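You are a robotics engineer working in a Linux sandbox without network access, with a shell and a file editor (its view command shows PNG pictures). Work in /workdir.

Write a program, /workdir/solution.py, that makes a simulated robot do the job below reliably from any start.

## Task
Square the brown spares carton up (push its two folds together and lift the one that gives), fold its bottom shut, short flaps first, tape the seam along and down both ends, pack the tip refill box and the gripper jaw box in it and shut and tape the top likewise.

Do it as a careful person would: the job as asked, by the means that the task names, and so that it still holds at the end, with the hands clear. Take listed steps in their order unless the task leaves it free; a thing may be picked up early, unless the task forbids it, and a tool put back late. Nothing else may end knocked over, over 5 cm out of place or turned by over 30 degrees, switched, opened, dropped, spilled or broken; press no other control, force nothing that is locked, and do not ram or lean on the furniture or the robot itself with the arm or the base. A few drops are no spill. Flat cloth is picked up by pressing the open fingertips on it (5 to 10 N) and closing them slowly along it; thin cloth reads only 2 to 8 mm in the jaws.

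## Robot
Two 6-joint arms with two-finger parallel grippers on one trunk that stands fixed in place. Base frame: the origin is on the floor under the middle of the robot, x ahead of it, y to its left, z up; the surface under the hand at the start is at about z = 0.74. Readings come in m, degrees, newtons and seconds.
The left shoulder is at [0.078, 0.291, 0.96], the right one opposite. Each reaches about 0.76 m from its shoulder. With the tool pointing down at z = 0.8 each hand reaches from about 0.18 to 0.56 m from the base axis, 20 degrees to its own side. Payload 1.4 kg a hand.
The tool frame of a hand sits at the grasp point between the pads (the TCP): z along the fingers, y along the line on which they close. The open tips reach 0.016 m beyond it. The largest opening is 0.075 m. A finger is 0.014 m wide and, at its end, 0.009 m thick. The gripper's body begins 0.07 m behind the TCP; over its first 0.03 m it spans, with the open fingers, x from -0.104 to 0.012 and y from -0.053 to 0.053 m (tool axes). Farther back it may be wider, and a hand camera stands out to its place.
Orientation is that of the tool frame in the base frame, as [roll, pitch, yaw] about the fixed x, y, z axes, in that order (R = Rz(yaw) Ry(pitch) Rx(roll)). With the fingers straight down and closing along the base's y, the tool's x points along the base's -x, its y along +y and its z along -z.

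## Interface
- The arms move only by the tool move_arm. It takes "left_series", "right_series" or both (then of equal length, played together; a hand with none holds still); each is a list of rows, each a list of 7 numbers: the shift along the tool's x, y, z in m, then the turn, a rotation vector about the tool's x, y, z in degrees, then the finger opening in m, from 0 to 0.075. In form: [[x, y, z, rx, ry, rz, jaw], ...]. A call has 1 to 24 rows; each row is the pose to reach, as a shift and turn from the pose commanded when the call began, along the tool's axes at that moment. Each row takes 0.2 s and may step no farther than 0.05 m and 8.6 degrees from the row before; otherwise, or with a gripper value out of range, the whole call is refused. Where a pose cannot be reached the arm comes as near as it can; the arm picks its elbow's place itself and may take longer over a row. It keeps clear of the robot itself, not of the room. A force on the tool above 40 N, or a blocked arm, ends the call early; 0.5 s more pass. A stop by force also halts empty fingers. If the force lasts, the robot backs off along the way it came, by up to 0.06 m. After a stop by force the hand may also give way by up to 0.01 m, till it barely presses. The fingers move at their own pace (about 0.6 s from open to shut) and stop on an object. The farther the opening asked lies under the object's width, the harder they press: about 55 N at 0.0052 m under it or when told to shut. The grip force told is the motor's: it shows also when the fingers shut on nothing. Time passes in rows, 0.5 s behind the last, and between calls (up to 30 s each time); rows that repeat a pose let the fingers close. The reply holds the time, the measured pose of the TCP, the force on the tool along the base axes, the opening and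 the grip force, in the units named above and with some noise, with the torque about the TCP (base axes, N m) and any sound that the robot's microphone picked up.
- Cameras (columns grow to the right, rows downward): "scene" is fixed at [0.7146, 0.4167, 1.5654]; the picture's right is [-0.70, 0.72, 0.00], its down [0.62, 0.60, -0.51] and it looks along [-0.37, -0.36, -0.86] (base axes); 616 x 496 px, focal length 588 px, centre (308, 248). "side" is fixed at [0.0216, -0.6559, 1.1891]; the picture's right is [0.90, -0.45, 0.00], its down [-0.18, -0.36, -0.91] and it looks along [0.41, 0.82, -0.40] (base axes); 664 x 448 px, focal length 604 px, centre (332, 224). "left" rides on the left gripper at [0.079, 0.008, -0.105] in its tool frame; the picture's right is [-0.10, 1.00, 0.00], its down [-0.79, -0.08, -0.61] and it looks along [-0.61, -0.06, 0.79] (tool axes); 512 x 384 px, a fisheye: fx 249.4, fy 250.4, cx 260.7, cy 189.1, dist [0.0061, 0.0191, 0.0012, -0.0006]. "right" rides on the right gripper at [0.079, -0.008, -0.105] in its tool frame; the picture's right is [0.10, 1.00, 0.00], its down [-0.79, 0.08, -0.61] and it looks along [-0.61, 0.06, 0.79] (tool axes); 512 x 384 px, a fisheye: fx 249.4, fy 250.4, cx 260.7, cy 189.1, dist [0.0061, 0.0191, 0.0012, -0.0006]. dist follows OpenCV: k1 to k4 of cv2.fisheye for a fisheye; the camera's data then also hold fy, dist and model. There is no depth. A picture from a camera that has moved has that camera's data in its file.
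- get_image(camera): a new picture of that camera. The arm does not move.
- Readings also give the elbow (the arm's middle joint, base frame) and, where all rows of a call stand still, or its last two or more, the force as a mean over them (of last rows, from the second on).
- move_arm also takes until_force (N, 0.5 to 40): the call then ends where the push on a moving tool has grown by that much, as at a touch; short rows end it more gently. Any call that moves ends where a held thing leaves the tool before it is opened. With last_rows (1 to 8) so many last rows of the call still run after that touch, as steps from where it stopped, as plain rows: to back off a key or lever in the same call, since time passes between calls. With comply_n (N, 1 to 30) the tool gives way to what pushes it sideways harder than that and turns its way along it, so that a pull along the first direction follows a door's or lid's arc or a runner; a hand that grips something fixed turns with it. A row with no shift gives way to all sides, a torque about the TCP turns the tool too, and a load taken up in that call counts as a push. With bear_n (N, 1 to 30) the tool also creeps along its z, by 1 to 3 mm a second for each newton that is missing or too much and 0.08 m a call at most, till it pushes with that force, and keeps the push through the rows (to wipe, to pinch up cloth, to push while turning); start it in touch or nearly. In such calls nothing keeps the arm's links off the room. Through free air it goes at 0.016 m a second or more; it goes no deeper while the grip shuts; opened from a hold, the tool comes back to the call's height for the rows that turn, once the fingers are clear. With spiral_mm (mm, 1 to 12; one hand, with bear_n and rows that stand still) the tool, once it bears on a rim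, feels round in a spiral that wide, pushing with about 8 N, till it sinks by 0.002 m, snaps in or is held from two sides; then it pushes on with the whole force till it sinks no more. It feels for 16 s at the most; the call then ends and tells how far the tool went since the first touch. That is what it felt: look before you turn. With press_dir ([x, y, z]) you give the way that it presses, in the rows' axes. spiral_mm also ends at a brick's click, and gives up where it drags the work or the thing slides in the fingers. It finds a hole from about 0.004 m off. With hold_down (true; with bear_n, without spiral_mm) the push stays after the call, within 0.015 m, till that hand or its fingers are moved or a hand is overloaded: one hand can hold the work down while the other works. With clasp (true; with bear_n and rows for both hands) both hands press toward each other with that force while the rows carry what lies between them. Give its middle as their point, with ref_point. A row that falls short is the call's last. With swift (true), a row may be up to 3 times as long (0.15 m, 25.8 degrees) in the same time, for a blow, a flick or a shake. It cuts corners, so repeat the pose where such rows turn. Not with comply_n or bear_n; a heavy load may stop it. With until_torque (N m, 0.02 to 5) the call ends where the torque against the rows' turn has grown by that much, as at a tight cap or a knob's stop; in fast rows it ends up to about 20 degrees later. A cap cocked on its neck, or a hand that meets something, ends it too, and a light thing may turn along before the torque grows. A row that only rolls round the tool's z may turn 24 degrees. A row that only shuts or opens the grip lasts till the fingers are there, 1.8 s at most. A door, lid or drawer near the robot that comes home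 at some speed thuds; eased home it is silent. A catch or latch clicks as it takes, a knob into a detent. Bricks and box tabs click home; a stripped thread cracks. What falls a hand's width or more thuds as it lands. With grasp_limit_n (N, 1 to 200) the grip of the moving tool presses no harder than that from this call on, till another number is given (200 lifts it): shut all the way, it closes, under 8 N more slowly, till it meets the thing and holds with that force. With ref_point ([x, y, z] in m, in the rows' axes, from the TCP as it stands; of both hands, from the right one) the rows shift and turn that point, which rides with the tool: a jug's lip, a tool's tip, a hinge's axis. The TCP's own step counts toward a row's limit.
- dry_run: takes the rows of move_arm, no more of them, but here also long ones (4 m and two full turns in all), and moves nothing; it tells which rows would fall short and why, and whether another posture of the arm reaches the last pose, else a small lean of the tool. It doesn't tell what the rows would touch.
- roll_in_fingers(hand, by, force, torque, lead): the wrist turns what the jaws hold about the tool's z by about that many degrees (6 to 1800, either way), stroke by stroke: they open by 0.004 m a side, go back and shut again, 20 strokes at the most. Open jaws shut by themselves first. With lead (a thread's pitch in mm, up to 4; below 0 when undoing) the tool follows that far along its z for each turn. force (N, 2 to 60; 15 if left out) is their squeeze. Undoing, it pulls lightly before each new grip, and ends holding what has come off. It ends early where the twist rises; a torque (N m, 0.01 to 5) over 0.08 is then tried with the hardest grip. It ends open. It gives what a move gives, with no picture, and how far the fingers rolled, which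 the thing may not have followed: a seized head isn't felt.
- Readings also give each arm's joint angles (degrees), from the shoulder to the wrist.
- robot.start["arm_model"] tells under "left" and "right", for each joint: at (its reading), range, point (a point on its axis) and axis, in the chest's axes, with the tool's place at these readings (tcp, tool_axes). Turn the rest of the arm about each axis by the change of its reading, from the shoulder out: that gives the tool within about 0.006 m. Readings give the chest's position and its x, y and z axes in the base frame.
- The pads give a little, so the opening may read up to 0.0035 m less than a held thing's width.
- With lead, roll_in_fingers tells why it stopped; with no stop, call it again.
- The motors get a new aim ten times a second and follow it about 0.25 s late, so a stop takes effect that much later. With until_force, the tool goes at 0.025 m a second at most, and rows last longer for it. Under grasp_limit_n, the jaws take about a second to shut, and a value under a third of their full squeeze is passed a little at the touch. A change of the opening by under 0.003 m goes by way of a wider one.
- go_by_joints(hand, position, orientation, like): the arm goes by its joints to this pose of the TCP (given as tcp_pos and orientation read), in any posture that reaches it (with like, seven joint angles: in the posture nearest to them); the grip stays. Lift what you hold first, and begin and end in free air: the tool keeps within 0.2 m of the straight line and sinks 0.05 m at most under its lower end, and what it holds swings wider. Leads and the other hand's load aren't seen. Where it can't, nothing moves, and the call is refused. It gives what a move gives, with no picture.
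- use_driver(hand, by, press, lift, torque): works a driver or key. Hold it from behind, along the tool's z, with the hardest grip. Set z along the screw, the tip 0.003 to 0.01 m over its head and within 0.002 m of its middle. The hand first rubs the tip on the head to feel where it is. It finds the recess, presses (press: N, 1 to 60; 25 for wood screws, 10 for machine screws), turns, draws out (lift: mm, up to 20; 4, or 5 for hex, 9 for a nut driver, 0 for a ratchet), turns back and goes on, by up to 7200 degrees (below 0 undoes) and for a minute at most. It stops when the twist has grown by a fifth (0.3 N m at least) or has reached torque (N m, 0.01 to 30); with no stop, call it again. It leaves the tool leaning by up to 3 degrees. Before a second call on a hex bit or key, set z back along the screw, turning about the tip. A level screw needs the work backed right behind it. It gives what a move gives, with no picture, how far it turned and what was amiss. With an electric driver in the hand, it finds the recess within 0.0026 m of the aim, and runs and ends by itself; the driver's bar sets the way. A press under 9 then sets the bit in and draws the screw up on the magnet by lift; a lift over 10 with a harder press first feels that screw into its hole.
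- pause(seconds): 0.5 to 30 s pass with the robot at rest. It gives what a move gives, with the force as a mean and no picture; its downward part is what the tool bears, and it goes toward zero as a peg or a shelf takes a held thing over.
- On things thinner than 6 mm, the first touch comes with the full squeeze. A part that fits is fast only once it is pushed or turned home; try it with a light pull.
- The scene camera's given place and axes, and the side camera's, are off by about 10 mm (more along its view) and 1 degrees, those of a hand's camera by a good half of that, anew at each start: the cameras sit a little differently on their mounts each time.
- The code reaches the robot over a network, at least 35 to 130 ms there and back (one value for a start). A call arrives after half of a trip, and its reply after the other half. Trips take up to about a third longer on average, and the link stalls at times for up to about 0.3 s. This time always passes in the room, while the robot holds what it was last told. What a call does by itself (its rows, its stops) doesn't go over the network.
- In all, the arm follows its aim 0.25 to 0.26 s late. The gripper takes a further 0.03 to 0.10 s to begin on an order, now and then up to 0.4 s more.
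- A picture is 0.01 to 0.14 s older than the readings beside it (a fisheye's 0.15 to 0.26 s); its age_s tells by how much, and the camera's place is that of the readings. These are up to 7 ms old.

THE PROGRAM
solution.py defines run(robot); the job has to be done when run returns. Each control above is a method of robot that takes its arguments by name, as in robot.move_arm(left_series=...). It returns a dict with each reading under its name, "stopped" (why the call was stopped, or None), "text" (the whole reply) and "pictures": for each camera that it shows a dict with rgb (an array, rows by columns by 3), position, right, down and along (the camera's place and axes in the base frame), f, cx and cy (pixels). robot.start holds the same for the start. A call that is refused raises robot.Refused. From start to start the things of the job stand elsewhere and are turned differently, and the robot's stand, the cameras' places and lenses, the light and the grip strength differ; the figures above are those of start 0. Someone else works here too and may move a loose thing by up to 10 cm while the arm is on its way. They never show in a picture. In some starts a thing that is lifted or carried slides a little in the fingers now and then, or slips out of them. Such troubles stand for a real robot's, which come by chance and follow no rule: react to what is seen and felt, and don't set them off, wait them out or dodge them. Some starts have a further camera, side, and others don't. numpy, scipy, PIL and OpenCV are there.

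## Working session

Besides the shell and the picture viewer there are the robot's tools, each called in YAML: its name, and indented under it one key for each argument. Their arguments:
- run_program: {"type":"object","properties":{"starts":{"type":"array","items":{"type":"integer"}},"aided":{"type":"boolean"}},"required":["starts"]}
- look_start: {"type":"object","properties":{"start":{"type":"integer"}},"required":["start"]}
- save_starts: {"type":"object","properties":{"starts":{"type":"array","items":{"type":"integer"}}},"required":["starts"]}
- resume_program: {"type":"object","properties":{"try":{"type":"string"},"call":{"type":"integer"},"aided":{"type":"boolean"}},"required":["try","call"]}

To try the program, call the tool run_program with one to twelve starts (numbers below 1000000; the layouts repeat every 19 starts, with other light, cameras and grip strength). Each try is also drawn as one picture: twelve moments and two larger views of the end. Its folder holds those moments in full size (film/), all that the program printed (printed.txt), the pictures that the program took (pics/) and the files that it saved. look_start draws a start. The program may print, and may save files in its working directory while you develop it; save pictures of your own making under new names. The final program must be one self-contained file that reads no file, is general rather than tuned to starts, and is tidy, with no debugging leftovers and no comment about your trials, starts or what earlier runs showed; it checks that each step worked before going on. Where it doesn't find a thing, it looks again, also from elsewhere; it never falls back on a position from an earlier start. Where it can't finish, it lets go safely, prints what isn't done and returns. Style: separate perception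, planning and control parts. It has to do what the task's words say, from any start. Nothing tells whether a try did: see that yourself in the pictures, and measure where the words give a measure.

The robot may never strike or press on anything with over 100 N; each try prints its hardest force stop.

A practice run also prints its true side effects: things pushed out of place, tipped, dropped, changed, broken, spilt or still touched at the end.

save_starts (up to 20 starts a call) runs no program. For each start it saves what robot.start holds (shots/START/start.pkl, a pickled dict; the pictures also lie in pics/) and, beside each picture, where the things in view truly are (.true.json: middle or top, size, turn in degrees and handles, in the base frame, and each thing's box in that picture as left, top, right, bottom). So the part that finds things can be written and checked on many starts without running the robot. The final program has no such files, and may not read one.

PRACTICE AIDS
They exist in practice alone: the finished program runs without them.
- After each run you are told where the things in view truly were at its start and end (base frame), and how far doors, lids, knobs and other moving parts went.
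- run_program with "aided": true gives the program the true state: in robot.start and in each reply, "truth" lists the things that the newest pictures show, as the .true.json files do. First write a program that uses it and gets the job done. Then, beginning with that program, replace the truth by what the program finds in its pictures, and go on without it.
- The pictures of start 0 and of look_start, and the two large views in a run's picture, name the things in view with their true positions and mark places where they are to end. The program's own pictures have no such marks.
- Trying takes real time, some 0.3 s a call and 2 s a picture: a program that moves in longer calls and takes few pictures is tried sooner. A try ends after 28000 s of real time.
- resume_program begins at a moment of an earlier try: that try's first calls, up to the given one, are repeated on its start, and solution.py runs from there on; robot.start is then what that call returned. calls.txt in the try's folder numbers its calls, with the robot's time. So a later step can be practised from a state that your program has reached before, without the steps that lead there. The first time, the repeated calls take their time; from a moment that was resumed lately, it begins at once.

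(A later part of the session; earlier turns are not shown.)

```bash
cd /workdir; cat s/f_job.py
```

```text
# ======================================================================================================
# The job
# ======================================================================================================

CARTON, GUN, LEAFLET = 'carton', 'tape gun', 'leaflet'
REFILLS, JAWS = 'tip refill box', 'gripper jaw box'
WHOLE_TABLE = ((0.18, 0.9), (-0.7, 0.7))


class Failed(Exception):
    """The job can't be finished."""


class Workplace:
    """Keeps track of the things on the table by looking, and picks and places them."""

    def __init__(self, robot):
        self.rig = Rig(robot)
        self.arms = self.rig.arms
        self.cameras = Cameras(robot, self.arms)
        self.things, self.doubts, self.unseen = {}, {}, UNSEEN

    # -------------------------------------------------------------------------------------- knowing

    def others(self, *names):
        """All things but the named ones, where they are now."""
        for arm in self.arms.values():
            if arm.load:
                self.things[arm.load.name] = self.things[arm.load.name].at(arm.T @ inv(arm.load.grasp), resting=False)
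        return [thing for name, thing in self.things.items() if name not in names]

    def space(self, *names):
        """What the arms have to keep off; the named things and those in the hands don't count."""
        held = [arm.load.name for arm in self.arms.values() if arm.load]
        return Space(self.unseen + solids_of(self.others(*names, *held)))

    def expect(self, *guesses):
        """Notes how a thing may end up, the likeliest way first."""
        self.doubts[guesses[0].name] = [*guesses, self.things[guesses[0].name]]
        self.things[guesses[0].name] = guesses[0]

    def view(self, spots, choice=0, bearings=None):
        """Pictures from the scene camera and from the hands, each at a viewpoint for its spot."""
        space, aims = self.space(), {}
        for hand, spot in spots.items():
            views = viewpoints(self.arms[hand], np.asarray(spot), space, self.cameras.mounts['scene'][:3, 3], bearings)
            if views:
                aims[hand] = views[choice % len(views)]
        self.rig.travel(space, **aims)
        return [self.cameras.take(name) for name in ('scene', *aims)]

    def find(self, name, hands=HANDS, pictures=()):
        """Looks for a thing from more and more viewpoints, where it is expected and else all over the table."""
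        guesses, pictures = self.doubts.get(name, [self.things[name]]), list(pictures)
        spot = guesses[0].T[:3, 3]
        for choice in range(4):
            if choice or not pictures:
                wide = Y * 0.12 * max(choice - 1, 0)
                pictures += self.view({hand: spot + SIDE[hand] * wide for hand in hands}, choice)
            thing, verdict = locate(pictures, guesses, self.others(name), WHOLE_TABLE, 60 if name == CARTON else 180)
            if verdict == 'seen':
                self.doubts.pop(name, None)
                self.things[name] = thing
                return thing
        raise Failed(f'the {name} is nowhere to be seen')

    def confirm(self, name, cameras=('scene', *HANDS), leeway=0.012):
        """Makes sure, from where the cameras stand, that a thing hasn't moved."""
        thing = self.things[name]
        seen, verdict = locate([self.cameras.take(camera) for camera in cameras], [thing], self.others(name))
        self.things[name] = seen
        shift, turn = apart(seen.T, thing.T)
        if verdict == 'lost' or shift > leeway or turn > 500 * leeway:
            self.expect(seen)
            raise Interrupted(f'the {name} has moved')
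        return seen

    def calibrate(self):
        """Finds the carton, and learns from it how the arms and the cameras differ from what they read."""
        self.things.setdefault(CARTON, Carton().laid(FLAT_PLACE, 2))
        self.find(CARTON, pictures=[self.cameras.take(name) for name in ('scene', *HANDS)])
        carton, space, sightings = self.find(CARTON), self.space(), []
        for hand, arm in self.arms.items():
            self.rig.travel(space, **{OTHER[hand]: at_rest(OTHER[hand])})
            pictures = []
            for T in calibration_poses(arm, self.arms[OTHER[hand]], carton.T[:3, 3], space):
                self.rig.travel(space, **{hand: Aim(T, jaw=JAW_OPEN)})
                pictures.append(self.cameras.take(hand))
                sightings.append(sight(pictures[-1], carton, [], hand, arm.q))
            sightings.append(self.cameras.sight_fingers(hand, pictures))
        if apart(self.find(CARTON).T, carton.T)[0] > 0.008:
            raise Interrupted('the carton has moved')
        sightings = [seen for seen in [*sightings, sight(self.cameras.take('scene'), carton, [], 'scene')] if seen]
        sighted = [seen.camera for seen in sightings]
        if min(map(sighted.count, HANDS)) < 6:
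            raise Interrupted('the hands saw too little of the carton')
        offsets, mounts, self.things[CARTON] = calibrate(
            {hand: arm.kinematics for hand, arm in self.arms.items()}, self.cameras.mounts, sightings, carton)
        self.cameras.adopt(mounts, sighted)
        for hand, arm in self.arms.items():
            arm.set_offsets(offsets[hand])

    def survey(self):
        """Finds the other things."""
        pictures = []
        for x, y in ((0.4, 0.42), (0.6, 0.18)):
            pictures += self.view({hand: (x, y * SIDE[hand], TABLE) for hand in HANDS})
        for thing, x, y in ((leaflet(), 0.7, 0), (tape_gun(), 0.35, -0.4),
                            (Box(REFILLS, (0.135, 0.052, 0.042), 'yellow'), 0.5, 0.3),
                            (Box(JAWS, (0.125, 0.05, 0.036), 'blue'), 0.5, -0.3)):
            self.things[thing.name] = thing.at(shifted(thing.T, [x, y, 0]))
            try:
                self.find(thing.name, pictures=pictures)
            except Failed:
                del self.things[thing.name]
                if thing.name != LEAFLET:
                    raise
        self.unseen = []

    # -------------------------------------------------------------------------------------- handling

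    def hand_for(self, name):
        holders = [hand for hand, arm in self.arms.items() if arm.load and arm.load.name == name]
        return holders[0] if holders else 'left' if name != GUN and self.things[name].T[1, 3] > 0 else 'right'

    def pick(self, hand, thing, grasp):
        """Takes a thing off the table with a grasp, which is the tool's pose in the thing's axes."""
        arm, rig, grip = self.arms[hand], self.rig, thing.grip
        self.things[thing.name] = thing
        rig.travel(self.space(), **{hand: Aim(shifted(thing.T @ grasp, 0.06 * Z), jaw=grip.width + 0.028)})
        T = self.confirm(thing.name, ('scene', hand), 0.015).T @ grasp
        self.expect(self.things[thing.name])
        rig.move(**{hand: [shifted(T, 0.04 * Z), T]}, speed=0.07)
        rig.settle(hand)
        rig.move(**{hand: Aim(jaw=0)}, rows=8, grasp_limit_n=grip.force)
        if abs(arm.width - grip.width) > 0.007:
            raise Interrupted(f'the grasp of the {thing.name} failed')
        arm.load = Load(thing.name, grasp, grip, self.things[thing.name])
        rig.move(**{hand: shifted(T, 0.05 * Z)}, speed=0.1)
        del self.doubts[thing.name]

    def measure_grasp(self, hand):
        """Looks at what a hand holds, which may have slid in the fingers."""
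        arm, mount = self.arms[hand], self.cameras.mounts[hand]
        grasp = seen_grasp(self.cameras.take(hand), mount, self.things[arm.load.name], arm.load.grasp)
        arm.load = arm.load._replace(grasp=grasp)
        return grasp

    def release(self, hand, jaw):
        arm = self.arms[hand]
        arm.load = None
        self.rig.move(**{hand: Aim()})
        self.rig.move(**{hand: Aim(jaw=jaw)}, rows=5, grasp_limit_n=200)

    def put(self, hand, thing):
        """Sets what a hand holds down on the table as this thing lies."""
        arm, rig = self.arms[hand], self.rig
        T = thing.T @ arm.load.grasp
        rig.travel(self.space(), **{hand: shifted(T, 0.05 * Z)})
        rig.move(**{hand: shifted(T, 0.015 * Z)}, speed=0.08)
        rig.settle(hand)
        rig.move(**{hand: T}, speed=0.03)
        self.expect(thing)
        self.release(hand, thing.grip.width + 0.025)
        rig.move(**{hand: shifted(T, 0.08 * Z)}, speed=0.1)
        self.find(thing.name, [hand], [self.cameras.take(name) for name in ('scene', hand)])

    def free_place(self, thing, grasp, taken, suits=lambda place: True):
        """The nearest place for a thing that is clear of the polygons taken and of the other things."""
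        arm, space = self.arms[self.hand_for(thing.name)], self.space(thing.name)
        taken = taken + [(footprint(other), 0.02) for other in self.others(thing.name)]
        for place in parking_places(thing, taken, (0, 15, -15) if thing.name == GUN else range(-90, 91, 30)):
            T = place.T @ grasp
            if comfort(arm, [shifted(T, 0.06 * Z), T], space, thing.grip.width + 0.025) > 8 and suits(place):
                return place
        raise Failed(f'there is no room for the {thing.name}')

    def shift(self, name, taken, suits=lambda place: True):
        """Sets a thing elsewhere."""
        hand, thing, grasp = self.hand_for(name), self.things[name], gun_grasp()
        if name != GUN:
            _, thing, grasp = moving_grasp(self.arms[hand], thing, self.space(name))
        place = self.free_place(thing, grasp, taken, suits)
        self.pick(hand, thing, grasp)
        self.put(hand, place)

    def put_back(self, hand, taken=()):
        """Sets what a hand holds down near where it was taken."""
        load = self.arms[hand].load
        if load:
            self.put(hand, self.free_place(load.origin, load.grasp, list(taken)))

    def back_off(self):
        """Takes the pressure off and draws the hands back from what they touch; notes what has slipped from them."""
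        self.rig.pause(1)
        for hand, arm in self.arms.items():
            if arm.load and arm.width < arm.load.grip.width / 2:
                self.others()
                self.expect(*self.things[arm.load.name].fallen())
                arm.load = None
            if not arm.load and arm.jaw < arm.width - 0.002:
                self.release(hand, arm.width + 0.015)
        self.rig.move(Aim(), Aim(), speed=0.08)
        for hand, arm in self.arms.items():
            if self.space().gaps(arm.spheres(arm.q)).min() < 0.025:
                self.rig.move(**{hand: shifted(arm.aim, 0.03 * Z - 0.03 * arm.aim[:3, 2])}, speed=0.08)

    def attempt(self, step, tries=6):
        """Does a step. Where it is interrupted, it backs off, looks anew and goes on from what it sees."""
        for number in range(tries):
            try:
                if number:
                    self.back_off()
                    for name in list(self.doubts):
                        self.find(name, [hand for hand, arm in self.arms.items() if not arm.load])
                return step()
            except Interrupted as interruption:
                reason = interruption
        raise Failed(reason)


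def near(T, place, shift=0.025, turn=7):
    return length((T - place)[:2, 3]) < shift and abs(wrapped(yaw_of(T) - yaw_of(place))) < turn


class Job(Workplace):
    """The steps of the job. Each begins from what was last seen, so that it can be done again."""

    def __init__(self, robot):
        super().__init__(robot)
        self.gun_home, self.pushes, self.strip_laid, self.packed = None, 0, False, []

    @property
    def carton(self):
        return self.things[CARTON]

    def steps(self):
        return [('find the carton', self.calibrate), ('find the other things', self.survey),
                ('square the carton up', self.square_up), ('stand it on its top', lambda: self.stand(1)),
                ('fold its bottom shut and tape it', self.close_end), ('turn the carton over', self.turn_over),
                (f'pack the {REFILLS}', lambda: self.pack(REFILLS, -0.025, -0.018, 6)),
                ('push it to one side', self.push_aside),
                (f'pack the {JAWS}', lambda: self.pack(JAWS, -0.02, 0.025, -11)),
                ('fold the top shut and tape it', self.close_end), ('take the hands away', self.withdraw)]

    def approach(self, left, right):
        """Takes the hands, emptied, next to the carton and makes sure that it is still there."""
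        for hand, aim in zip(HANDS, (left, right)):
            if aim is not None:
                self.put_back(hand, [(WORK_AREA, 0)])
        self.rig.travel(self.space(), left, right)
        self.rig.settle(*HANDS)
        self.confirm(CARTON)

    def withdraw(self):
        self.rig.travel(self.space(), *map(at_rest, HANDS))

    # -------------------------------------------------------------------------------------- squaring up

    def make_room(self):
        """Sets aside what lies where the hands and the carton will pass."""
        taken = [(WORK_AREA, 0), (footprint(self.carton, self.carton.laid(FLAT_PLACE, 2)), 0.03)]
        for name in (REFILLS, JAWS, GUN):
            if any(clearance(footprint(self.things[name]), polygon) < gap - 0.012 for polygon, gap in taken):
                if name == GUN:
                    self.gun_home = self.gun_home or self.things[GUN]
                self.shift(name, taken)

    def square_up(self):
        self.make_room()
        for _ in range(3):
            if self.carton.angles['wall'] < 10 and not near(self.carton.footing(), FLAT_PLACE, 0.03, 8):
                self.drag()
        if self.carton.angles['wall'] < 70:
            self.push_folds()
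        if self.carton.angles['wall'] < 70:
            raise Interrupted('the carton did not open')

    def drag(self):
        """Slides the flat carton to where both hands reach its folds."""
        start, rig = self.carton.footing(), self.rig
        across = max((0, -0.03, -0.06, -0.09), key=lambda across: min(15, *(
            comfort(self.arms[hand], [dragging(footing, 0.03, 0, across)[k].T for footing in (start, FLAT_PLACE)])
            for k, hand in enumerate(HANDS))))
        self.approach(*dragging(start, 0.04, 0, across))
        self.expect(self.carton.laid(FLAT_PLACE, 2))
        rig.move_both([dragging(start, 0.012, press, across) for press in (0, 6)], speed=0.05)
        straight = pose(start[:3, :3], (start + FLAT_PLACE)[:3, 3] / 2)
        goal = shifted(FLAT_PLACE, 0.012 * unit((FLAT_PLACE - start)[:3, 3]))
        rig.move_both([dragging(footing, 0.012, 6, across) for footing in (straight, goal)], speed=0.05)
        rig.move_both([dragging(goal, height, 0, across) for height in (0.012, 0.06)], speed=0.08)
        self.find(CARTON)

    def push_folds(self):
        """Pushes the two folds together, lifts the right one, and takes it past square so that it springs back square.

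        The fingers lean so that, resting on the table, their inner edges meet the folds at their hinges.
        """
        footing, wall, rig = self.carton.footing(), self.carton.angles['wall'], self.rig
< truncated lines 302-422 >
...pinching(end, 'left', 0, 0.05), rows=4)
        rig.move(pinching(end, 'left', 0.05, 0.05))
        self.find(CARTON)

    def set_square(self):
        """Brings the carton before the robot. While both its ends are open, its walls give way easily."""
        for _ in range(3):
            if abs(self.carton.angles['wall'] - 90) < 4:
                return self.bring(FOLDING_PLACE)
            self.bring(FOLDING_PLACE, 0.05, 9)
            self.true_up(FOLDING_PLACE)
        raise Interrupted('the carton does not stay square')

    def true_up(self, goal):
        """Takes the open carton by its long flaps and slides it to a place with its walls square."""
        start, wall, rig = self.carton.rim(), self.carton.angles['wall'], self.rig
        end = shifted(goal, (start[2, 3] - TABLE) * Z)

        def aims(share, height, jaw):
            return [pinching(between(start, end, share), hand, height, jaw, wall + share * (91 - wall)) for hand in HANDS]

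        self.approach(*aims(0, 0.05, 0.055))
        self.expect(self.carton.at(goal, angles={'wall': 90}))
        rig.move(*aims(0, 0, 0.055), speed=0.08)
        rig.move(*aims(0, 0, 0), rows=5)
        rig.move_both([aims(share, 0.003, 0) for share in (0.3, 0.6, 1)], speed=0.06, turn=3)
        rig.move(*aims(1, 0, 0.05), rows=4)
        rig.move(*aims(1, 0.05, 0.05))
        self.find(CARTON)

    def turn_over(self):
        self.stand(-1)
        self.things[CARTON] = self.carton.renamed()

    # -------------------------------------------------------------------------------------- shutting an end

    def close_end(self):
        if not self.strip_laid:
            self.fold_flaps()
            self.tape()
        if self.arms['right'].load or self.packed and not near(self.things[GUN].T, self.gun_home.T, 0.045, 25):
            self.stow_gun()
        self.check_tape()

    def fold_flaps(self):
        if self.carton.flap('front') < 25 and min(map(self.carton.flap, HANDS)) < 70:
            self.set_square()
            self.fold_short_flaps()
        place = taping_place([self.things[LEAFLET]] if LEAFLET in self.things else [])
        for _ in range(3):
            if self.carton.flap('back') < 25 and not near(self.carton.T, place, 0.011, 3):
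                self.swing(place)
        self.bring(place, 0.02, 5)
        if self.carton.flap('front') < 40:
            self.bend_front_flap()
        if self.carton.flap('back') < 40:
            self.bend_back_flap()

    def fold_short_flaps(self):
        """Folds the short flaps far in, since they spring back by two fifths; boxes inside stop the left one early."""
        rim, rig = self.carton.rim(), self.rig
        first = {hand: self.carton.flap(hand) for hand in HANDS}
        last = {'left': 140 if self.packed else 165, 'right': 165}

        def aims(angle, push=0, gap=0.0):
            return [on_short_flap(rim, hand, np.clip(angle, first[hand], last[hand]), push, gap) for hand in HANDS]

        start = int(min(first.values()))
        self.approach(*aims(start, 0, 0.03))
        self.expect(*(self.carton.folded(left=left, right=right) for left, right in (
            (0.6 * last['left'], 97), (50, 97), (90, 50), (50, 50))))
        rig.move(*aims(start), speed=0.05)
        rig.move_both([aims(angle, 2) for angle in range(start + 15, 151, 15)] + [aims(160, 3), aims(165, 5)], speed=0.05)
        rig.pause(5)
        rig.move_both([aims(120), aims(90), aims(70), aims(70, 0, 0.03)], speed=0.08)
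        if min(map(self.find(CARTON).flap, HANDS)) < 70:
            raise Interrupted('a short flap sprang back')

    def bend_front_flap(self):
        """Folds the front flap down once, while the left hand steadies the carton and keeps the short flap under."""
        rim, rig, first = self.carton.rim(), self.rig, self.carton.flap('front')
        angles = np.linspace(first, 88, 7)

        def steady(pull=0):
            return astride_back_flap(rim, 0.0475, 0.003, 0.053, pull)

        self.approach(astride_back_flap(rim, 0.058, 0.10, 0.065), on_long_flap(rim, 'front', first, gap=0.03))
        self.expect(self.carton.folded(front=51), self.carton.folded(front=25))
        rig.move(astride_back_flap(rim, 0.058, 0.003, 0.065), on_long_flap(rim, 'front', first, gap=0.02), speed=0.08)
        rig.settle(*HANDS)
        rig.move(steady(), on_long_flap(rim, 'front', first), speed=0.04)
        rig.move([steady(6 * cos(a)) for a in angles], [on_long_flap(rim, 'front', a, 6) for a in angles], speed=0.04)
        rig.pause(4)
        rig.move([steady(1), steady()], [on_long_flap(rim, 'front', *place) for place in ((70, 3), (50, 0), (45, 0, 0.02))],
                 speed=0.06)
        rig.move([astride_back_flap(rim, 0.055, height, 0.065) for height in (0.003, 0.095)])
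        if self.find(CARTON).flap('front') < 40:
            raise Interrupted('the front flap sprang back')

    def bend_back_flap(self):
        rim, rig, first = self.carton.rim(), self.rig, self.carton.flap('back')
        angles = np.linspace(first, 88, 7)
        self.approach(on_long_flap(rim, 'back', first, gap=0.02), against_front_wall(rim, 0.02))
        self.expect(self.carton.folded(back=51), self.carton.folded(back=25))
        rig.move(on_long_flap(rim, 'back', first), against_front_wall(rim, 0), speed=0.04)
        rig.move([on_long_flap(rim, 'back', a, 6) for a in angles], [against_front_wall(rim, 0, 6 * cos(a)) for a in angles],
                 speed=0.04)
        rig.pause(4)
        rig.move([on_long_flap(rim, 'back', *place) for place in ((70, 3), (50, 0), (45, 0, 0.03))],
                 [against_front_wall(rim, *place) for place in ((0, 1), (0, 0), (0.04, 0))], speed=0.06)
        if self.find(CARTON).flap('back') < 40:
            raise Interrupted('the back flap sprang back')

    def on_seam(self, along, height, lean, forward=0.0, upward=0.0):
        """The right hand's aim for a place of the gun's roller and a force on it."""
        rim, grasp = self.carton.rim(), self.arms['right'].load.grasp
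        return Aim(gun_on_seam(rim, along, height, lean) @ grasp, upward * Z - forward * rim[:3, 0], at=inv(grasp)[:3, 3])

    def tape(self):
        """Holds the long flaps shut and lays one strip up the right wall, along the seam and down the left wall."""
        rig, gun = self.rig, self.on_seam
        if not self.arms['right'].load:
            self.gun_home = self.gun_home or self.things[GUN]
            self.pick('right', self.things[GUN], gun_grasp())
        rig.travel(self.space(), right=gun(0.145, 0.04, -8))
        rig.move(right=gun(0.145, 0.03, -8), speed=0.04)
        self.measure_grasp('right')
        rim = self.carton.rim()
        self.approach(on_both_flaps(rim, 50, height=0.03), None)
        self.expect(self.carton.folded(front=90, back=90))
        rig.move([on_both_flaps(rim, angle, 15 * sin(angle) * (angle > 50)) for angle in range(50, 91, 10)], speed=0.04)
        self.confirm(CARTON, ('scene', 'left'))
        rim, wall = self.carton.rim(), LONG / 2 + BOARD + ROLLER
        for push in (5.5, 7, 8.5):
            rig.heard()
            rig.move(right=[gun(0.138, -0.01, -8), gun(0.135, -0.046, -8)], speed=0.06)
            rig.move(right=[gun(wall, -0.045, -8), gun(wall, -0.042, -8, push)], speed=0.04, hold=3)
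            rig.move(right=gun(wall, -0.012, -8, push, 1), speed=0.03)
            if 'rip' in rig.heard():
                break
        rig.move(right=[gun(wall, -0.008, -8, 2, 1), gun(wall, 0.02, -8, 0, 1), gun(0.10, 0.02, -8),
                        gun(0.098, ROLLER, -8, 1, -8), gun(0.03, ROLLER, -18, 1.5, -8)], speed=0.04)
        held = self.arms['left'].aim
        rig.move(Aim(), speed=0.04)
        rig.move([shifted(held, rim[:3, :3] @ step) for step in ([-0.01, 0, 0.03], [-0.03, 0.08, 0.03])])
        rig.move(beside_seam(rim, -0.04, 0.09, 0.025), by_joints=True)
        rig.move(right=[gun(-0.04, ROLLER, 18, 1.5, -8), gun(-0.09, ROLLER, 47, 1.5, -8)], speed=0.04)
        rig.move([beside_seam(rim, 0.01, 0.04, 0.015), beside_seam(rim, 0.01, 0.02)], speed=0.08)
        rig.move(beside_seam(rim, 0.01, 0.02, press=15), speed=0.04)
        rig.move(right=[gun(-0.105, ROLLER, 47, 1.5, -7), gun(-0.108, ROLLER, 47, 1, -1), gun(-0.13, 0.01, 47, 1),
                        gun(-0.13, -0.014, 47), gun(-wall, -0.014, 47), gun(-wall, -0.014, 47, -5.5)], speed=0.04, hold=2)
        rig.move(right=gun(-wall, -0.042, 47, -5.5, -1), speed=0.03)
        rig.heard()
        for lean in (38, 30, 20):
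            rig.move(right=gun(-wall, -0.042, lean, -4), speed=0.04)
            if 'snap' in rig.heard():
                break
        self.strip_laid = True
        rig.move(right=[gun(-wall, -0.042, lean), gun(-0.136, -0.04, lean), gun(-0.138, -0.04, 47)], speed=0.06)
        rig.move([Aim(), shifted(self.arms['left'].aim, [-0.01, 0.01, 0.02])], speed=0.06)
        rig.travel(self.space(), at_rest('left'))
        rig.move(right=[gun(-0.138, 0.04, 30), gun(-0.05, 0.07, 0)], speed=0.1)

    def stow_gun(self):
        """Lays the gun where it was, or, while there is work to do, as near as leaves room for that."""
        if not self.arms['right'].load:
            self.pick('right', self.things[GUN], gun_grasp())
        self.put('right', self.free_place(self.gun_home, gun_grasp(), [] if self.packed else [(WORK_AREA, 0)]))

    def check_tape(self):
        """Looks whether the flaps stay shut and tape lies along the seam and down both ends."""
        pictures, spots = [], {hand: apply(self.carton.rim(), [-SIDE[hand] * LONG / 2, 0, -0.02]) for hand in HANDS}
        self.expect(self.carton.folded(front=90, back=90), self.carton.folded(front=51, back=51))
        for choice in range(3):
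            pictures += self.view(spots, choice, CLOSE_BEARINGS)
            shares = taped_shares(pictures, self.find(CARTON, pictures=pictures), self.others(CARTON))
            if (shares > 0.75).all():
                break
        self.strip_laid = False
        if min(self.carton.flap('front'), self.carton.flap('back')) < 80 or (shares <= 0.75).any():
            raise Interrupted('the tape did not take everywhere')

    # -------------------------------------------------------------------------------------- packing

    def splay(self):
        """Bends the short flaps outward, to make way for the hands."""
        rim, rig = self.carton.rim(), self.rig

        def aims(*place, **more):
            return [in_short_flap(rim, hand, *place, **more) for hand in HANDS]

        self.approach(*aims(0, gap=0.012, height=0.05))
        self.expect(self.carton.folded(left=-26, right=-26))
        rig.move(*aims(0, gap=0.012))
        rig.move_both([aims(angle, 3) for angle in (10, 25, 40, 55)], speed=0.04)
        rig.pause(4)
        rig.move_both([aims(25), aims(0), aims(0, height=0.06)], speed=0.06)
        if max(map(self.find(CARTON).flap, HANDS)) > -12:
            raise Interrupted('a short flap sprang back')

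    def open_wide(self):
        self.bring(FOLDING_PLACE)
        if max(map(self.carton.flap, HANDS)) > -12:
            self.splay()

    def take_box(self, name, along):
        """Takes a box as the carton needs it held; one that lies badly for that is first set elsewhere."""
        def grasp_of(box):
            return packing_grasp(self.arms[self.hand_for(name)], box, along, self.space(name))

        def suits(place):
            return all(grasp_of(place.nudged({axis: off}))[0] > 6 for axis, off in product('xy', (0.012, -0.012)))

        if grasp_of(self.things[name])[0] < 3:
            self.shift(name, [], suits)
        ease, box, grasp = grasp_of(self.things[name])
        if ease < 0:
            raise Interrupted(f'the {name} is out of reach')
        self.pick(self.hand_for(name), box, grasp)

    def pack(self, name, along, across, tilt):
        """Lays a box along one long wall; it goes in tilted, so that the hand keeps clear of that wall."""
        if name in self.packed:
            return
        self.open_wide()
        hand, rig = self.hand_for(name), self.rig
        rig.travel(self.space(), **{OTHER[hand]: at_rest(OTHER[hand])})
        if not self.arms[hand].load:
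            self.take_box(name, along)

        def inside(share, height, lean=0.0):
            pitch = np.interp(height, (0.12, 0.19), (0, 12))
            return in_carton(self.carton, self.things[name], hand, along, share * across, height, lean * tilt, pitch)

        rig.travel(self.space(), **{hand: inside(0.3, 0.2) @ self.arms[hand].load.grasp})
        grasp = self.measure_grasp(hand)
        self.confirm(CARTON, ('scene', hand))
        rig.move(**{hand: [inside(0.3, 0.19) @ grasp, inside(0.4, 0.12, 0.3) @ grasp]}, speed=0.06)
        rig.settle(hand)
        rig.move(**{hand: [inside(0.75, 0.05, 1) @ grasp, inside(1, 0.002, 1) @ grasp]}, speed=0.04)
        self.things[name] = box = self.things[name].at(inside(1, 0))
        self.release(hand, box.size[1] + 0.006)
        rig.move(**{hand: [inside(0.75, 0.03, 1) @ grasp, inside(0.2, 0.10) @ grasp, inside(0, 0.17) @ grasp]}, speed=0.06)
        if not shows_inside(self.cameras.take(hand), self.carton, box):
            self.expect(*box.fallen())
            raise Interrupted(f'the {name} is not in the carton')
        self.packed.append(name)
        self.expect(self.carton)
        self.find(CARTON)

    def push_aside(self):
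        """Slides the first box against the near wall, which leaves room for the second and the fingers."""
        self.open_wide()
        self.approach(beside_box(self.carton, 'left', 0.008, 0.185, 0, pitch=10), at_rest('right'))

        def tips(*place, **more):
            return beside_box(self.carton, 'left', *place, **more)

        self.rig.move([tips(0.015, 0.1, -6), tips(0.025, 0.055, -10)], speed=0.08)
        self.rig.settle('left')
        self.rig.move([tips(0.025, 0.016, -10), tips(0.01, 0.016, -3), tips(-0.007, 0.016, 0)], speed=0.03)
        self.rig.move([tips(0.003, 0.02, 0), tips(0.003, 0.12, 0), tips(0.003, 0.185, 0, pitch=10)], speed=0.08)
        self.expect(self.carton)
        self.find(CARTON)

    # -------------------------------------------------------------------------------------- giving up

    def let_go(self):
        """Sets down what the hands hold and takes them away, as far as that can be done."""
        try:
            self.back_off()
            for hand in HANDS:
                self.put_back(hand)
            self.withdraw()
        except (Interrupted, Failed) as reason:
            print(f'The hands could not be cleared: {reason}.')


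def run(robot):
    job = Job(robot)
    steps = job.steps()
    for number, (_, step) in enumerate(steps):
        try:
            job.attempt(step)
        except Failed as reason:
            job.let_go()
            print(f'Gave up: {reason}. Not done: {"; ".join(text for text, _ in steps[number:])}.')
            return
    print('The carton is packed, shut and taped.')
```

```bash
cd /workdir; sed -n 296,426p s/f_job.py
```

```text
    def push_folds(self):
        """Pushes the two folds together, lifts the right one, and takes it past square so that it springs back square.

        The fingers lean so that, resting on the table, their inner edges meet the folds at their hinges.
        """
        footing, wall, rig = self.carton.footing(), self.carton.angles['wall'], self.rig
        u, (left_tilt, right_tilt) = footing[:3, 0], ((12, 30), (10, 33), (14, 28))[self.pushes % 3]
        fold = {'left': np.array([-LONG / 2, 0.004]), 'right': np.array([LONG / 2, 0.004]) + WIDE * np.array(
            [cos(wall), sin(wall)])}

        def left(along=0.0, height=0.0, force=NONE, tilt=left_tilt):
            height += 2 * FINGER_THICK * (sin(tilt) - sin(left_tilt))
            return Aim(edge_on(footing, 'left', *(fold['left'] + (along, height)), tilt), force, 0)

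        def right(along=0.0, height=0.0, force=NONE):
            return Aim(edge_on(footing, 'right', *(fold['right'] + (along, height)), right_tilt), force, 0)

        def corner(angle, push, press):
            along = fold['left'][0] + LONG + WIDE * cos(angle)
            return Aim(edge_on(footing, 'right', along, 0.003 + WIDE * sin(angle), 29), -push * u - press * Z)

        def reached(axis):
            return [(arm.T - aim.T)[:3, 3] @ axis for arm, aim in zip(self.arms.values(), (left(), right()))]

        def note(index, axis):
            for hand, step in zip(HANDS, reached(axis)):
                fold[hand][index] += step

        self.approach(left(-0.02, 0.03, tilt=left_tilt + 25 * (wall > 10)), right(0.014, 0.03))
        self.expect(*(self.carton.laid(footing, angle) for angle in (85, 60, 40, 20, 2)))
        self.pushes += 1
        if wall < 10:
            rig.move(left(-0.012, 0.012), right(0.012, 0.012), speed=0.08)
            rig.move(left(-0.01, 0, -2 * Z), right(0.01, 0, -2 * Z), speed=0.04)
            note(1, Z)
            for height in (0.0025, 0.004, 0.0055):
                rig.move([left(-0.01, height), left(0, height, 4 * u)],
                         [right(0.01, height + 0.001), right(0, height + 0.001, -4 * u)], speed=0.02)
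                if np.subtract(*reached(u)) > 0:
                    break
            if not 0 < np.subtract(*reached(u)) < 0.02:
                raise Interrupted('the fingers missed the folds')
            note(0, u)
            rig.move([left(force=2 * u - 7 * Z), left(force=8 * u - 4 * Z)],
                     [right(force=-2 * u - 7 * Z), right(force=-8 * u - 4 * Z)], hold=1)
            note(0, u)
            note(1, Z)
            for push in (8, 16, 20, 24, 28, 31):
                rig.move(left(force=push * u - (2 + 0.1 * push) * Z), right(-0.0013, 0.03, 0.5 * Z - push * u), speed=0.04, hold=2)
                if reached(Z)[1] > 0.046 or np.subtract(*reached(u)) > 0.035:
                    break
        else:
            rig.move([left(-0.02, tilt=30), left(force=-2 * Z, tilt=30)], [right(0.014), right()], speed=0.04)
        for angle, tilt, push, press in ((30, 13, 6, -1), (45, 15, 5, 0), (65, 25, 5, 1), (85, 38, 5, 3), (100, 46, 4, 8)):
            if angle > wall + 5:
                rig.move(left(force=(push - 1) * u - 2 * Z, tilt=max(tilt, 30 * (wall > 10))), corner(angle, push, press), speed=0.06)
                if length(self.arms['right'].error()) > 0.03:
                    raise Interrupted('the folds did not give')
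        rig.move([left(-0.025, 0.015, tilt=46), left(-0.14, 0.08, tilt=38)])
        for angle, press in ((115, 7), (130, 5), (140, 5)):
            rig.move(right=corner(angle, 1, press), speed=0.05)
        rig.pause(3)
        for angle, press in ((115, 5), (90, 4)):
            rig.move(right=corner(angle, 0, press), speed=0.05)
        rig.move(right=shifted(self.arms['right'].aim, 0.03 * u + 0.04 * Z), speed=0.04)
        self.find(CARTON)

    # -------------------------------------------------------------------------------------- moving the carton

    def stand(self, upward):
        """Rolls the carton till its upper end points up (1) or down (-1)."""
        for _ in range(4):
            if self.carton.T[2, 2] * upward > 0.5:
                return
            standing = abs(self.carton.T[2, 2]) > 0.5
            if standing:
                self.bring(shifted(FOLDING_PLACE, 0.035 * X))
            taped = self.carton.flap('front') > 80
            self.roll(shifted(FOLDING_PLACE, 0.045 * standing * X), 0.02 if taped and not standing else 0.01)
        raise Interrupted('the carton does not stand')

    def roll(self, goal, forward):
        aims, rolled = rolling(self.carton, goal, forward)
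        rig = self.rig
        self.approach(*aims(0, 0.02, 0.025))
        self.expect(rolled, rolled.at(pose(rot(Y, 90) @ rolled.T[:3, :3], goal[:3, 3] + 0.15 * X)))
        rig.move(*aims(0, 0, 0.02))
        rig.settle(*HANDS)
        rig.move_both([aims(0, 0), aims(0, 0, squeeze=6)], speed=0.04)
        rig.move_both([aims(angle, 0.022, squeeze=6) for angle in range(0, 91, 15)], speed=0.08, turn=4)
        rig.move_both([aims(90, -0.002, squeeze=6), aims(90, 0)], speed=0.04)
        rig.move(*aims(90, 0, 0.022), speed=0.08)
        self.find(CARTON)

    def bring(self, place, *leeway):
        """Carries the standing carton to a place, in stages that the hands can follow."""
        for _ in range(5):
            if near(self.carton.T, place, *leeway):
                return
            start = level([*self.carton.T[:2, 3], TABLE], yaw_of(self.carton.T))
            shift, turn = apart(start, place)
            self.carry(between(start, place, 1 / np.ceil(max(shift / 0.11, turn / 33))))
        raise Interrupted('the carton does not stay where it is put')

    def carry(self, goal):
        aims, rig = carrying(self.arms, self.carton, goal), self.rig
        self.approach(*aims(0, 0.02, 0.025))
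        self.expect(self.carton.at(goal))
        rig.move(*aims(0, 0, 0.02))
        rig.move_both([aims(0), aims(0, squeeze=5)], speed=0.04)
        rig.move_both([aims(share, 0.012, squeeze=5) for share in np.linspace(0, 1, 4)], speed=0.07, turn=3)
        rig.move_both([aims(1, -0.002, squeeze=5), aims(1)], speed=0.04)
        rig.move_both([aims(1, 0, 0.02), aims(1, 0.02, 0.025)], speed=0.1)
        self.find(CARTON)

    def swing(self, goal):
        """Slides the standing carton to a place by its upright back flap."""
        start, rig = self.carton.rim(), self.rig
        end = shifted(goal, (start[2, 3] - TABLE) * Z)
        self.approach(pinching(start, 'left', 0.05, 0.05), at_rest('right'))
        self.expect(self.carton.at(goal))
        rig.move(pinching(start, 'left', 0, 0.05), speed=0.08)
        rig.settle('left')
        rig.move(pinching(start, 'left', 0, 0), rows=5)
        rig.move([pinching(between(start, end, k / 5), 'left', 0, 0) for k in range(1, 6)], speed=0.08, turn=4)
        rig.settle('left')
        rig.move(pinching(end, 'left', 0, 0.05), rows=4)
        rig.move(pinching(end, 'left', 0.05, 0.05))
        self.find(CARTON)

    def set_square(self):
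```

```bash
cd /workdir; cat s/d_planning.py
```

```text
# ======================================================================================================
# Planning
# ======================================================================================================

WORK_AREA = np.array([(0.2, -0.28), (0.6, -0.335), (0.6, 0.325), (0.2, 0.29)])    # the hands sweep it low
PARKING = ((0.22, 0.7), (-0.65, 0.55))      # where things may be set aside
UNSEEN = [(block(0.4, 1.0, 0.58), pose(p=[0.73, 0, TABLE])), (block(0.9, 2.0, 0.14), pose(p=[0.6, 0, TABLE]))]
FLAT_PLACE = level([0.355, 0.07, TABLE], -90)
FOLDING_PLACE = level([0.355, 0, TABLE], -90)
TAPING_PLACES = [level([x, y, TABLE], yaw) for x, y, yaw in ((0.42, -0.035, -33), (0.41, -0.035, -34), (0.405, -0.035, -37))]
RELAXED = np.array([0, 10, 110, 30, 90, 0.0])
SIGHT_LINE = rot(Y, 20)                     # turns the line that a hand's camera sees best along onto the tool's z
CAMERA = np.array([0.079, 0, -0.105])
# Where a hand's camera may stand as seen from what it looks at: the distance, and pairs of an azimuth,
# counted toward the hand's side, and an elevation.
OUTER_BEARINGS = 0.42, ((180, 62), (150, 55), (180, 50), (150, 42), (-150, 50), (125, 55))
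INNER_BEARINGS = 0.42, ((105, 45), (130, 45), (80, 42), (150, 55), (105, 30), (130, 30), (150, 35))
CLOSE_BEARINGS = 0.27, ((92, 30), (100, 30), (100, 40), (105, 33), (110, 28))


class Aim:
    """A tool pose (None: stay), the force to exert there at a point in tool axes, and the jaws' opening."""

    def __init__(self, T=None, force=NONE, jaw=None, at=0.012 * Z):
        self.T, self.force, self.jaw, self.at = T, np.asarray(force, float), jaw, at


# ------------------------------------------------------------------------------------------ free ways

class Space:
    """The boxes that an arm has to keep off."""

    def __init__(self, solids):
        solids = [*solids, *ROBOT_STAND[:2], TABLE_TOP]
        self.R = np.array([T[:3, :3] for _, T in solids])
        self.p = np.array([T[:3, 3] for _, T in solids])
        self.half = np.array([solid.half for solid, _ in solids])

    def gaps(self, spheres):
        """For each box, how far the nearest of the spheres is from it."""
        beyond = abs((spheres[None, :, :3] - self.p[:, None]) @ self.R) - self.half[:, None]
        return (length(np.maximum(beyond, 0)) + np.minimum(beyond.max(axis=2), 0) - spheres[:, 3]).min(axis=1)


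def gap_between(these, those):
    return (length(these[:, None, :3] - those[None, :, :3]) - these[:, 3:] - those[:, 3]).min()


def route(arm, other, goal, space, clearance=0.025):
    """A way by the joints to a pose. Gives how much clearance it lacks at its worst, and its poses."""
    kinematics, obstacle = arm.kinematics, other.spheres(other.q_aim, whole=True)

    def room(q):
        spheres = arm.spheres(q)
        return np.r_[space.gaps(spheres), gap_between(spheres, obstacle)]

    start, end = arm.q_aim, kinematics.solve(goal, arm.q_aim)[0]
    room_at_start, room_at_end = room(start), room(end)

    def lack(way, limit):
        worst = 0.0
        for a, b in zip(way, way[1:]):
            for q in np.linspace(a, b, int(abs(b - a).max() / 4) + 2)[1:]:
                near_ends = np.minimum(room_at_start + 0.001 * abs(q - start).max(),
                                       room_at_end + 0.001 * abs(q - end).max())
                worst = max(worst, (np.minimum(clearance, near_ends - 0.004) - room(q)).max())
                if worst >= limit:
                    return worst
        return worst

    chance, best = np.random.default_rng(0), (lack([start, end], 1), [])
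    for attempt in range(120):
        if best[0] <= 0:
            break
        vias = []
        for share in ([0.5], [0.15, 0.85])[attempt % 2]:
            T = kinematics.forward(start + (end - start) * np.clip(share + 0.2 * chance.normal(), 0, 1))
            detour = (0.04 * SIDE[arm.name] * Y + 0.1 * Z + 0.06 * chance.normal(size=3)) * min(1, 0.25 + attempt / 40)
            via = kinematics.inverse(shifted(T, detour), start + (end - start) * share, 12)[0]
            vias.append(np.clip(via, kinematics.low + 8, kinematics.high - 8))
        best = min(best, (lack([start, *vias, end], best[0]), vias), key=lambda tried: tried[0])
    return best[0], [kinematics.forward(q) for q in best[1]] + [goal]


def comfort(arm, poses, space=None, jaw=0.0):
    """A measure in degrees of how easily an arm takes some poses in turn; below 0 it can't."""
    q, worst = RELAXED, np.inf
    for k, T in enumerate(poses):
        q, miss = arm.kinematics.inverse(T, q, 25) if k else arm.kinematics.solve(T, q)
        worst = min(worst, arm.kinematics.ease(q, miss))
        if space and worst > 0:
            worst = min(worst, 2000 * space.gaps(arm.kinematics.spheres(q, jaw)[:-UPPER_ARM]).min())
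    return worst


# ------------------------------------------------------------------------------------------ viewpoints

def gaze(target, azimuth, elevation, distance, roll):
    """The tool pose from which the hand's camera looks at a point."""
    away = rot(Z, azimuth) @ rot(Y, -elevation) @ X
    R = axes(-away, -Z) @ rot(Z, roll) @ SIGHT_LINE
    return pose(R, target + distance * away - R @ CAMERA)


def viewpoints(arm, target, space, scene_camera, bearings=None):
    """Poses from which a hand sees a point; first those in which the arm leaves the scene camera's view free."""
    marks = target + np.array(list(product((-0.1, 0, 0.1), (-0.13, 0, 0.13), (-0.03, 0.05))))
    distance, directions = bearings or (OUTER_BEARINGS if target[1] * SIDE[arm.name] > 0.15 else INNER_BEARINGS)
    found = []
    for azimuth, elevation in directions:
        for roll in (0, 45, -45, 90):
            T = gaze(target, azimuth * SIDE[arm.name], elevation, distance, roll * SIDE[arm.name])
            q, miss = arm.kinematics.inverse(T, RELAXED, 20)
            spheres = arm.kinematics.spheres(q, JAW_OPEN)
            if arm.kinematics.ease(q, miss) > 8 and space.gaps(spheres[:-UPPER_ARM]).min() > 0.04:
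                hidden = nearest_sphere(spheres * [1, 1, 1, 1.4], scene_camera, unit(marks - scene_camera))
                found.append(((hidden < length(marks - scene_camera)).mean() + 0.03 * len(found), T))
                break
    return [T for _, T in sorted(found, key=lambda view: view[0])]


def at_rest(hand):
    return Aim(slanted([0.3, 0.3 * SIDE[hand], 1.0], Y * SIDE[hand], 10))


def calibration_poses(arm, other, target, space, count=9):
    """Poses from which a hand sees the flat carton, with its joints as differently bent as can be."""
    chance, side, postures = np.random.default_rng(1), SIDE[arm.name], []
    obstacle = other.spheres(other.q_aim, whole=True)
    for _ in range(250):
        azimuth, elevation, distance, roll = chance.uniform((50, 35, 0.27, -110), (200, 88, 0.38, 110))
        q, miss = arm.kinematics.inverse(gaze(target, azimuth * side, elevation, distance, roll), RELAXED, 12)
        spheres = arm.kinematics.spheres(q, JAW_OPEN)
        if (arm.kinematics.ease(q, miss) > 10 and space.gaps(spheres[:-UPPER_ARM]).min() > 0.025
                and gap_between(spheres, obstacle) > 0.08):
            postures.append(q)
    chosen = [arm.q_aim]
    for _ in range(min(count, len(postures))):
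        chosen.append(max(postures, key=lambda q: length((q - chosen) * [1.5, 1.5, 1.5, 1, 1, 0.6]).min()))
    tour = [chosen.pop(0)]
    while chosen:
        tour.append(chosen.pop(int(abs(chosen - tour[-1]).max(axis=1).argmin())))
    return [arm.kinematics.forward(q) for q in tour[1:]]


# ------------------------------------------------------------------------------------------ grasps

def fingertips(point, z, x, reach=0.010):
    """The tool pose that puts the spot this far beyond the TCP on a point."""
    R = axes(z, x)
    return pose(R, np.asarray(point) - reach * R[:, 2])


def slanted(point, out, tilt):
    """Fingertips on a point, with the hand leaning toward out and its camera outermost."""
    return fingertips(point, -unit(out) * sin(tilt) - Z * cos(tilt), unit(out))


def gun_grasp():
    """The tool's pose in the gun's axes: on the handle close behind the roll, leaning back from it."""
    return pose(axes(-Z * cos(12) - HANDLE_WAY * sin(12), -HANDLE_WAY), HANDLE - 0.041 * HANDLE_WAY - 0.001 * Z)


def box_grasp(box, pitch, along=0.0, roll=0):
    """The tool's pose in a box's axes: across it at its top, with the hand's camera toward the box's +x."""
    return pose(rot(X, roll) @ rot(Y, pitch) @ np.diag([1, -1, -1]), [along, 0, box.size[2] / 2 - 0.002])


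def turned_round(box):
    return box.at(box.T @ level(NONE, 180))


def packing_grasp(arm, box, place, space):
    """The most comfortable grasp with which the hand fits in the carton while the box is at this place along it."""
    choices = []
    for candidate, pitch in product((box, turned_round(box)), (0, 10, 20)):
        grasp = box_grasp(box, pitch, 0.003 - 0.0017 * pitch + SIDE[arm.name] * place)
        T = candidate.T @ grasp
        ease = comfort(arm, [shifted(T, 0.07 * Z), T], space, JAW_OPEN)
        choices.append((min(ease, 20) - 0.3 * pitch, candidate, grasp))
    return max(choices, key=lambda choice: choice[0])


def moving_grasp(arm, box, space):
    """The most comfortable of all grasps, for setting a box elsewhere."""
    choices = []
    for candidate, pitch, along, roll in product((box, turned_round(box)), (-20, 0, 20, 40), (0, 0.03), (0, 15, -15)):
        grasp = box_grasp(box, pitch, along, roll)
        T = candidate.T @ grasp
        ease = comfort(arm, [shifted(T, 0.06 * Z), T], space, JAW_OPEN)
        choices.append((min(ease, 20) - 0.05 * abs(pitch) - 100 * along - 0.4 * abs(roll), candidate, grasp))
    return max(choices, key=lambda choice: choice[0])


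def footprint(*things):
    return cv2.convexHull(np.float32(np.vstack([thing.corners()[:, :2] for thing in things])))[:, 0]


def clearance(these, those):
    """About how far two convex polygons are apart; below 0 they overlap."""
    gaps = []
    for a, b in ((these, those), (those, these)):
        sides = unit(np.roll(a, -1, axis=0) - a)
        normals = np.c_[sides[:, 1], -sides[:, 0]]
        gaps.append(((b @ normals.T).min(axis=0) - (a @ normals.T).max(axis=0)).max())
    return max(gaps)


def parking_places(thing, taken, turns):
    """The thing at free places of the table, clear of the polygons taken; the nearest come first."""
    (near, far), (right, left) = PARKING
    steps = product(np.arange(-0.3, 0.31, 0.02), np.arange(-0.36, 0.37, 0.02), turns)
    for x, y, turn in sorted(steps, key=lambda step: np.hypot(*step[:2]) + 0.0005 * abs(step[2])):
        moved = thing.nudged({'x': x, 'y': y, 'yaw': turn})
        shape = footprint(moved)
        if ((shape > (near, right)) & (shape < (far, left))).all() and all(
                clearance(shape, polygon) > gap for polygon, gap in taken):
            yield moved


# ------------------------------------------------------------------------------------------ the carton

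def edge_on(footing, hand, along, height, tilt, across=0.0):
    """Shut fingers that lean out along the lying carton, with their inner edge at a place of its footing."""
    inward = SIDE[hand] * X
    middle = np.array([along, across, height]) - FINGER_THICK * (inward * cos(tilt) + Z * sin(tilt))
    return footing @ fingertips(middle, inward * sin(tilt) - Z * cos(tilt), -Y, FINGER_END)


def dragging(footing, height, press=0, across=0.0):
    """Both hands on the flat carton."""
    return [Aim(edge_on(footing, hand, along, height, 15, across), -press * Z, 0)
            for hand, along in zip(HANDS, (-0.03, 0.17))]


def rolling(carton, goal, forward):
    """Plans a quarter roll away from the robot, with the carton clasped by its short walls.

    The hands take it near its middle, forward of it by so much. Gives a function that tells the hands' aims
    for an angle, a height over the table, a gap to the walls and a squeeze, and the carton as it ends.
    """
    middle = np.mean([T[:3, 3] for _, T in carton.solids()], axis=0)
    start = level(middle, yaw_of(carton.T)) @ pose(p=-forward * Y)
    corners, held = apply(inv(start), carton.corners()), inv(start) @ carton.T
    end = goal @ pose(p=-held[2, 3] * Y)

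    def aims(angle, height, gap=0.0, squeeze=0):
        frame = between(start, end, angle / 90)
        frame[2, 3] = TABLE + 0.002 + height - (corners @ rot(X, -angle).T)[:, 2].min()
        frame = frame @ pose(rot(X, 52 - angle))
        return [Aim(frame @ slanted(-side * X * (0.116 + gap), -side * X, 48) @ pose(rot(Z, -135 * side)),
                    side * squeeze * frame[:3, 0], 0) for side in SIDE.values()]

    return aims, carton.at(end @ pose(rot(X, -90)) @ held)


def carrying(arms, carton, goal):
    """Plans to clasp the standing carton high on two walls and set it down at a goal.

    Gives a function that tells the hands' aims for a share of the way, a height, a gap and a squeeze.
    """
    start = carton.rim()
    end = shifted(goal, (start[2, 3] - TABLE) * Z)
    axis = 0 if abs(wrapped(yaw_of(start) + 90)) < 45 else 1
    space = Space(carton.solids())

    def aim(hand, style, share, height=0.0, gap=0.0, squeeze=0):
        frame = between(start, end, share)
        out = frame[:3, axis] * np.sign(start[1, axis]) * SIDE[hand]
        point = frame[:3, 3] + out * ((LONG, WIDE)[axis] / 2 + 0.011 + gap) + Z * (height - 0.018)
        return Aim(slanted(point, rot(Z, style[0]) @ out, 48) @ pose(rot(Z, style[1])), -squeeze * out, 0)

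    def ease(hand, style):
        return min(comfort(arms[hand], [aim(hand, style, share, 0.02, 0.02).T for share in (0, 1)]) - 15,
                   comfort(arms[hand], [aim(hand, style, 0, 0, 0.006).T], space))

    styles = list(product((-50, -35, -20, 0, 20, 35, 50), (-135, -90, -45, 45, 90, 135, 180)))
    best = {hand: max(styles, key=lambda style: ease(hand, style)) for hand in HANDS}
    return lambda *place, **more: [aim(hand, best[hand], *place, **more) for hand in HANDS]


def flap_axes(inward, angle):
    """The direction along a flap at this angle, and that out of its outer face."""
    return Z * cos(angle) + inward * sin(angle), Z * sin(angle) - inward * cos(angle)


def on_short_flap(rim, hand, angle, push=0, gap=0.0):
    """Shut fingers on the outside of the short flap on a hand's side."""
    inward = SIDE[hand] * X
    along, out = flap_axes(inward, angle)
    point = -inward * LONG / 2 - Z * BOARD + along * (0.058 - 0.00004 * angle) + out * (BOARD + 0.005 + gap)
    tilt = np.interp(angle, (-30, 0, 90, 150), (60, 55, 40, 20))
    return Aim(rim @ slanted(point, -inward, tilt), -push * rim[:3, :3] @ out, 0)


def in_short_flap(rim, hand, angle, push=0, gap=0.0, height=0.0):
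    """Shut fingers on the inside of the short flap on a hand's side, which is bent out by this angle."""
    inward = SIDE[hand] * X
    along, out = flap_axes(inward, -angle)
    point = -inward * (LONG / 2 - (FINGER_THICK + gap) * cos(angle)) + along * 0.055
    point = point + Z * (0.004 * sin(angle) - BOARD + height)
    return Aim(rim @ fingertips(point, -Z, -Y, 0.012), push * rim[:3, :3] @ out, 0)


def on_long_flap(rim, wall, angle, push=0, gap=0.0, radius=0.052):
    """Shut fingers on the outside of a long flap: the right hand's on the front one, the left hand's on the back one."""
    inward, place, lean, tilt, thick = {'front': (Y, -0.055, -Y, 57, 0.006),
                                        'back': (-Y, -0.03, 0.9 * Y - X, 50, 0.006 + 0.004 * cos(angle))}[wall]
    along, out = flap_axes(inward, angle)
    point = X * place - inward * WIDE / 2 + along * radius + out * (BOARD + thick + gap)
    return Aim(rim @ slanted(point, lean, tilt), -push * rim[:3, :3] @ out, 0)


def astride_back_flap(rim, across, height, jaw, pull=0):
    """The left hand with a finger on either side of the back flap; the inner one keeps the short flap down."""
    return Aim(rim @ slanted([-0.06, across, height], -X, 50), -pull * rim[:3, 1], jaw)


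def against_front_wall(rim, gap, push=0):
    return Aim(rim @ slanted([-0.03, -0.08 - gap, -0.012], -Y, 57), push * rim[:3, 1], 0)


def pinching(rim, hand, height, jaw, wall=90):
    """The left hand round the upright back flap, or the right hand round the front flap."""
    side = SIDE[hand]
    point = side * np.array([WIDE / 2 * cos(wall) - 0.04, WIDE / 2 * sin(wall) + BOARD / 2, 0]) + Z * (0.048 + height)
    return Aim(rim @ slanted(point, -side * X, 35), jaw=jaw)


def on_both_flaps(rim, angle, press=0, height=0.0):
    """The left hand with a finger on either long flap."""
    along, out = flap_axes(-Y, angle)
    finger = Y * WIDE / 2 + 0.047 * along + out * [0, 0.008, 0.009]
    return Aim(rim @ slanted([-0.06, 0, finger[2] + height], -X, 25), -press * Z, 2 * finger[1] - FINGER_THICK)


def beside_seam(rim, along, across, height=0.0, press=0):
    """The left hand on the shut back flap, out of the tape gun's way."""
    point = [along, across, BOARD + 0.008 + height]
    return Aim(rim @ fingertips(point, 0.2 * X - 0.6 * Y - Z, rot(Z, -30) @ -X, 0.012), -press * Z, 0)


def gun_on_seam(rim, along, height, lean):
    """The gun with its roller over the seam, leading toward the left wall; its handle leans that way."""
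    return rim @ pose(rot(Y, -lean) @ np.column_stack([X, Z, -Y]), [along, 0, BOARD + height])


def taping_place(leaflets):
    """The first of some handy places at which the gun keeps clear of the leaflet, or else the clearest."""
    def gap(place):
        spheres = placed_spheres(gun_on_seam(shifted(place, 0.105 * Z), 0.135, -0.05, -8), GUN_SPHERES)
        return Space(solids_of(leaflets)).gaps(spheres)[:-3].min(initial=0.02)

    return max(TAPING_PLACES, key=gap)


def beside_box(carton, hand, across, height, tilt, pitch=0):
    """Shut fingers in the carton, with their tips this high over its floor."""
    R = rot(X, -tilt) @ rot(Z, 180 * (hand == 'left')) @ rot(Y, pitch) @ np.diag([1, -1, -1])
    return Aim(floor_of(carton) @ pose(R, [0, across, height]) @ pose(p=-FINGER_END * Z), jaw=0)


def floor_of(carton):
    return level([*carton.T[:2, 3], TABLE + 0.0085], yaw_of(carton.T))


def in_carton(carton, box, hand, along, across, height, tilt, pitch):
    """The pose of a box this high over the floor of the carton."""
    rise = box.size[2] / 2 * cos(tilt) + box.size[1] / 2 * abs(sin(tilt)) + height
    return floor_of(carton) @ pose(rot(X, -tilt) @ rot(Z, 180 * (hand == 'left')) @ rot(Y, pitch), [along, across, rise])
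```

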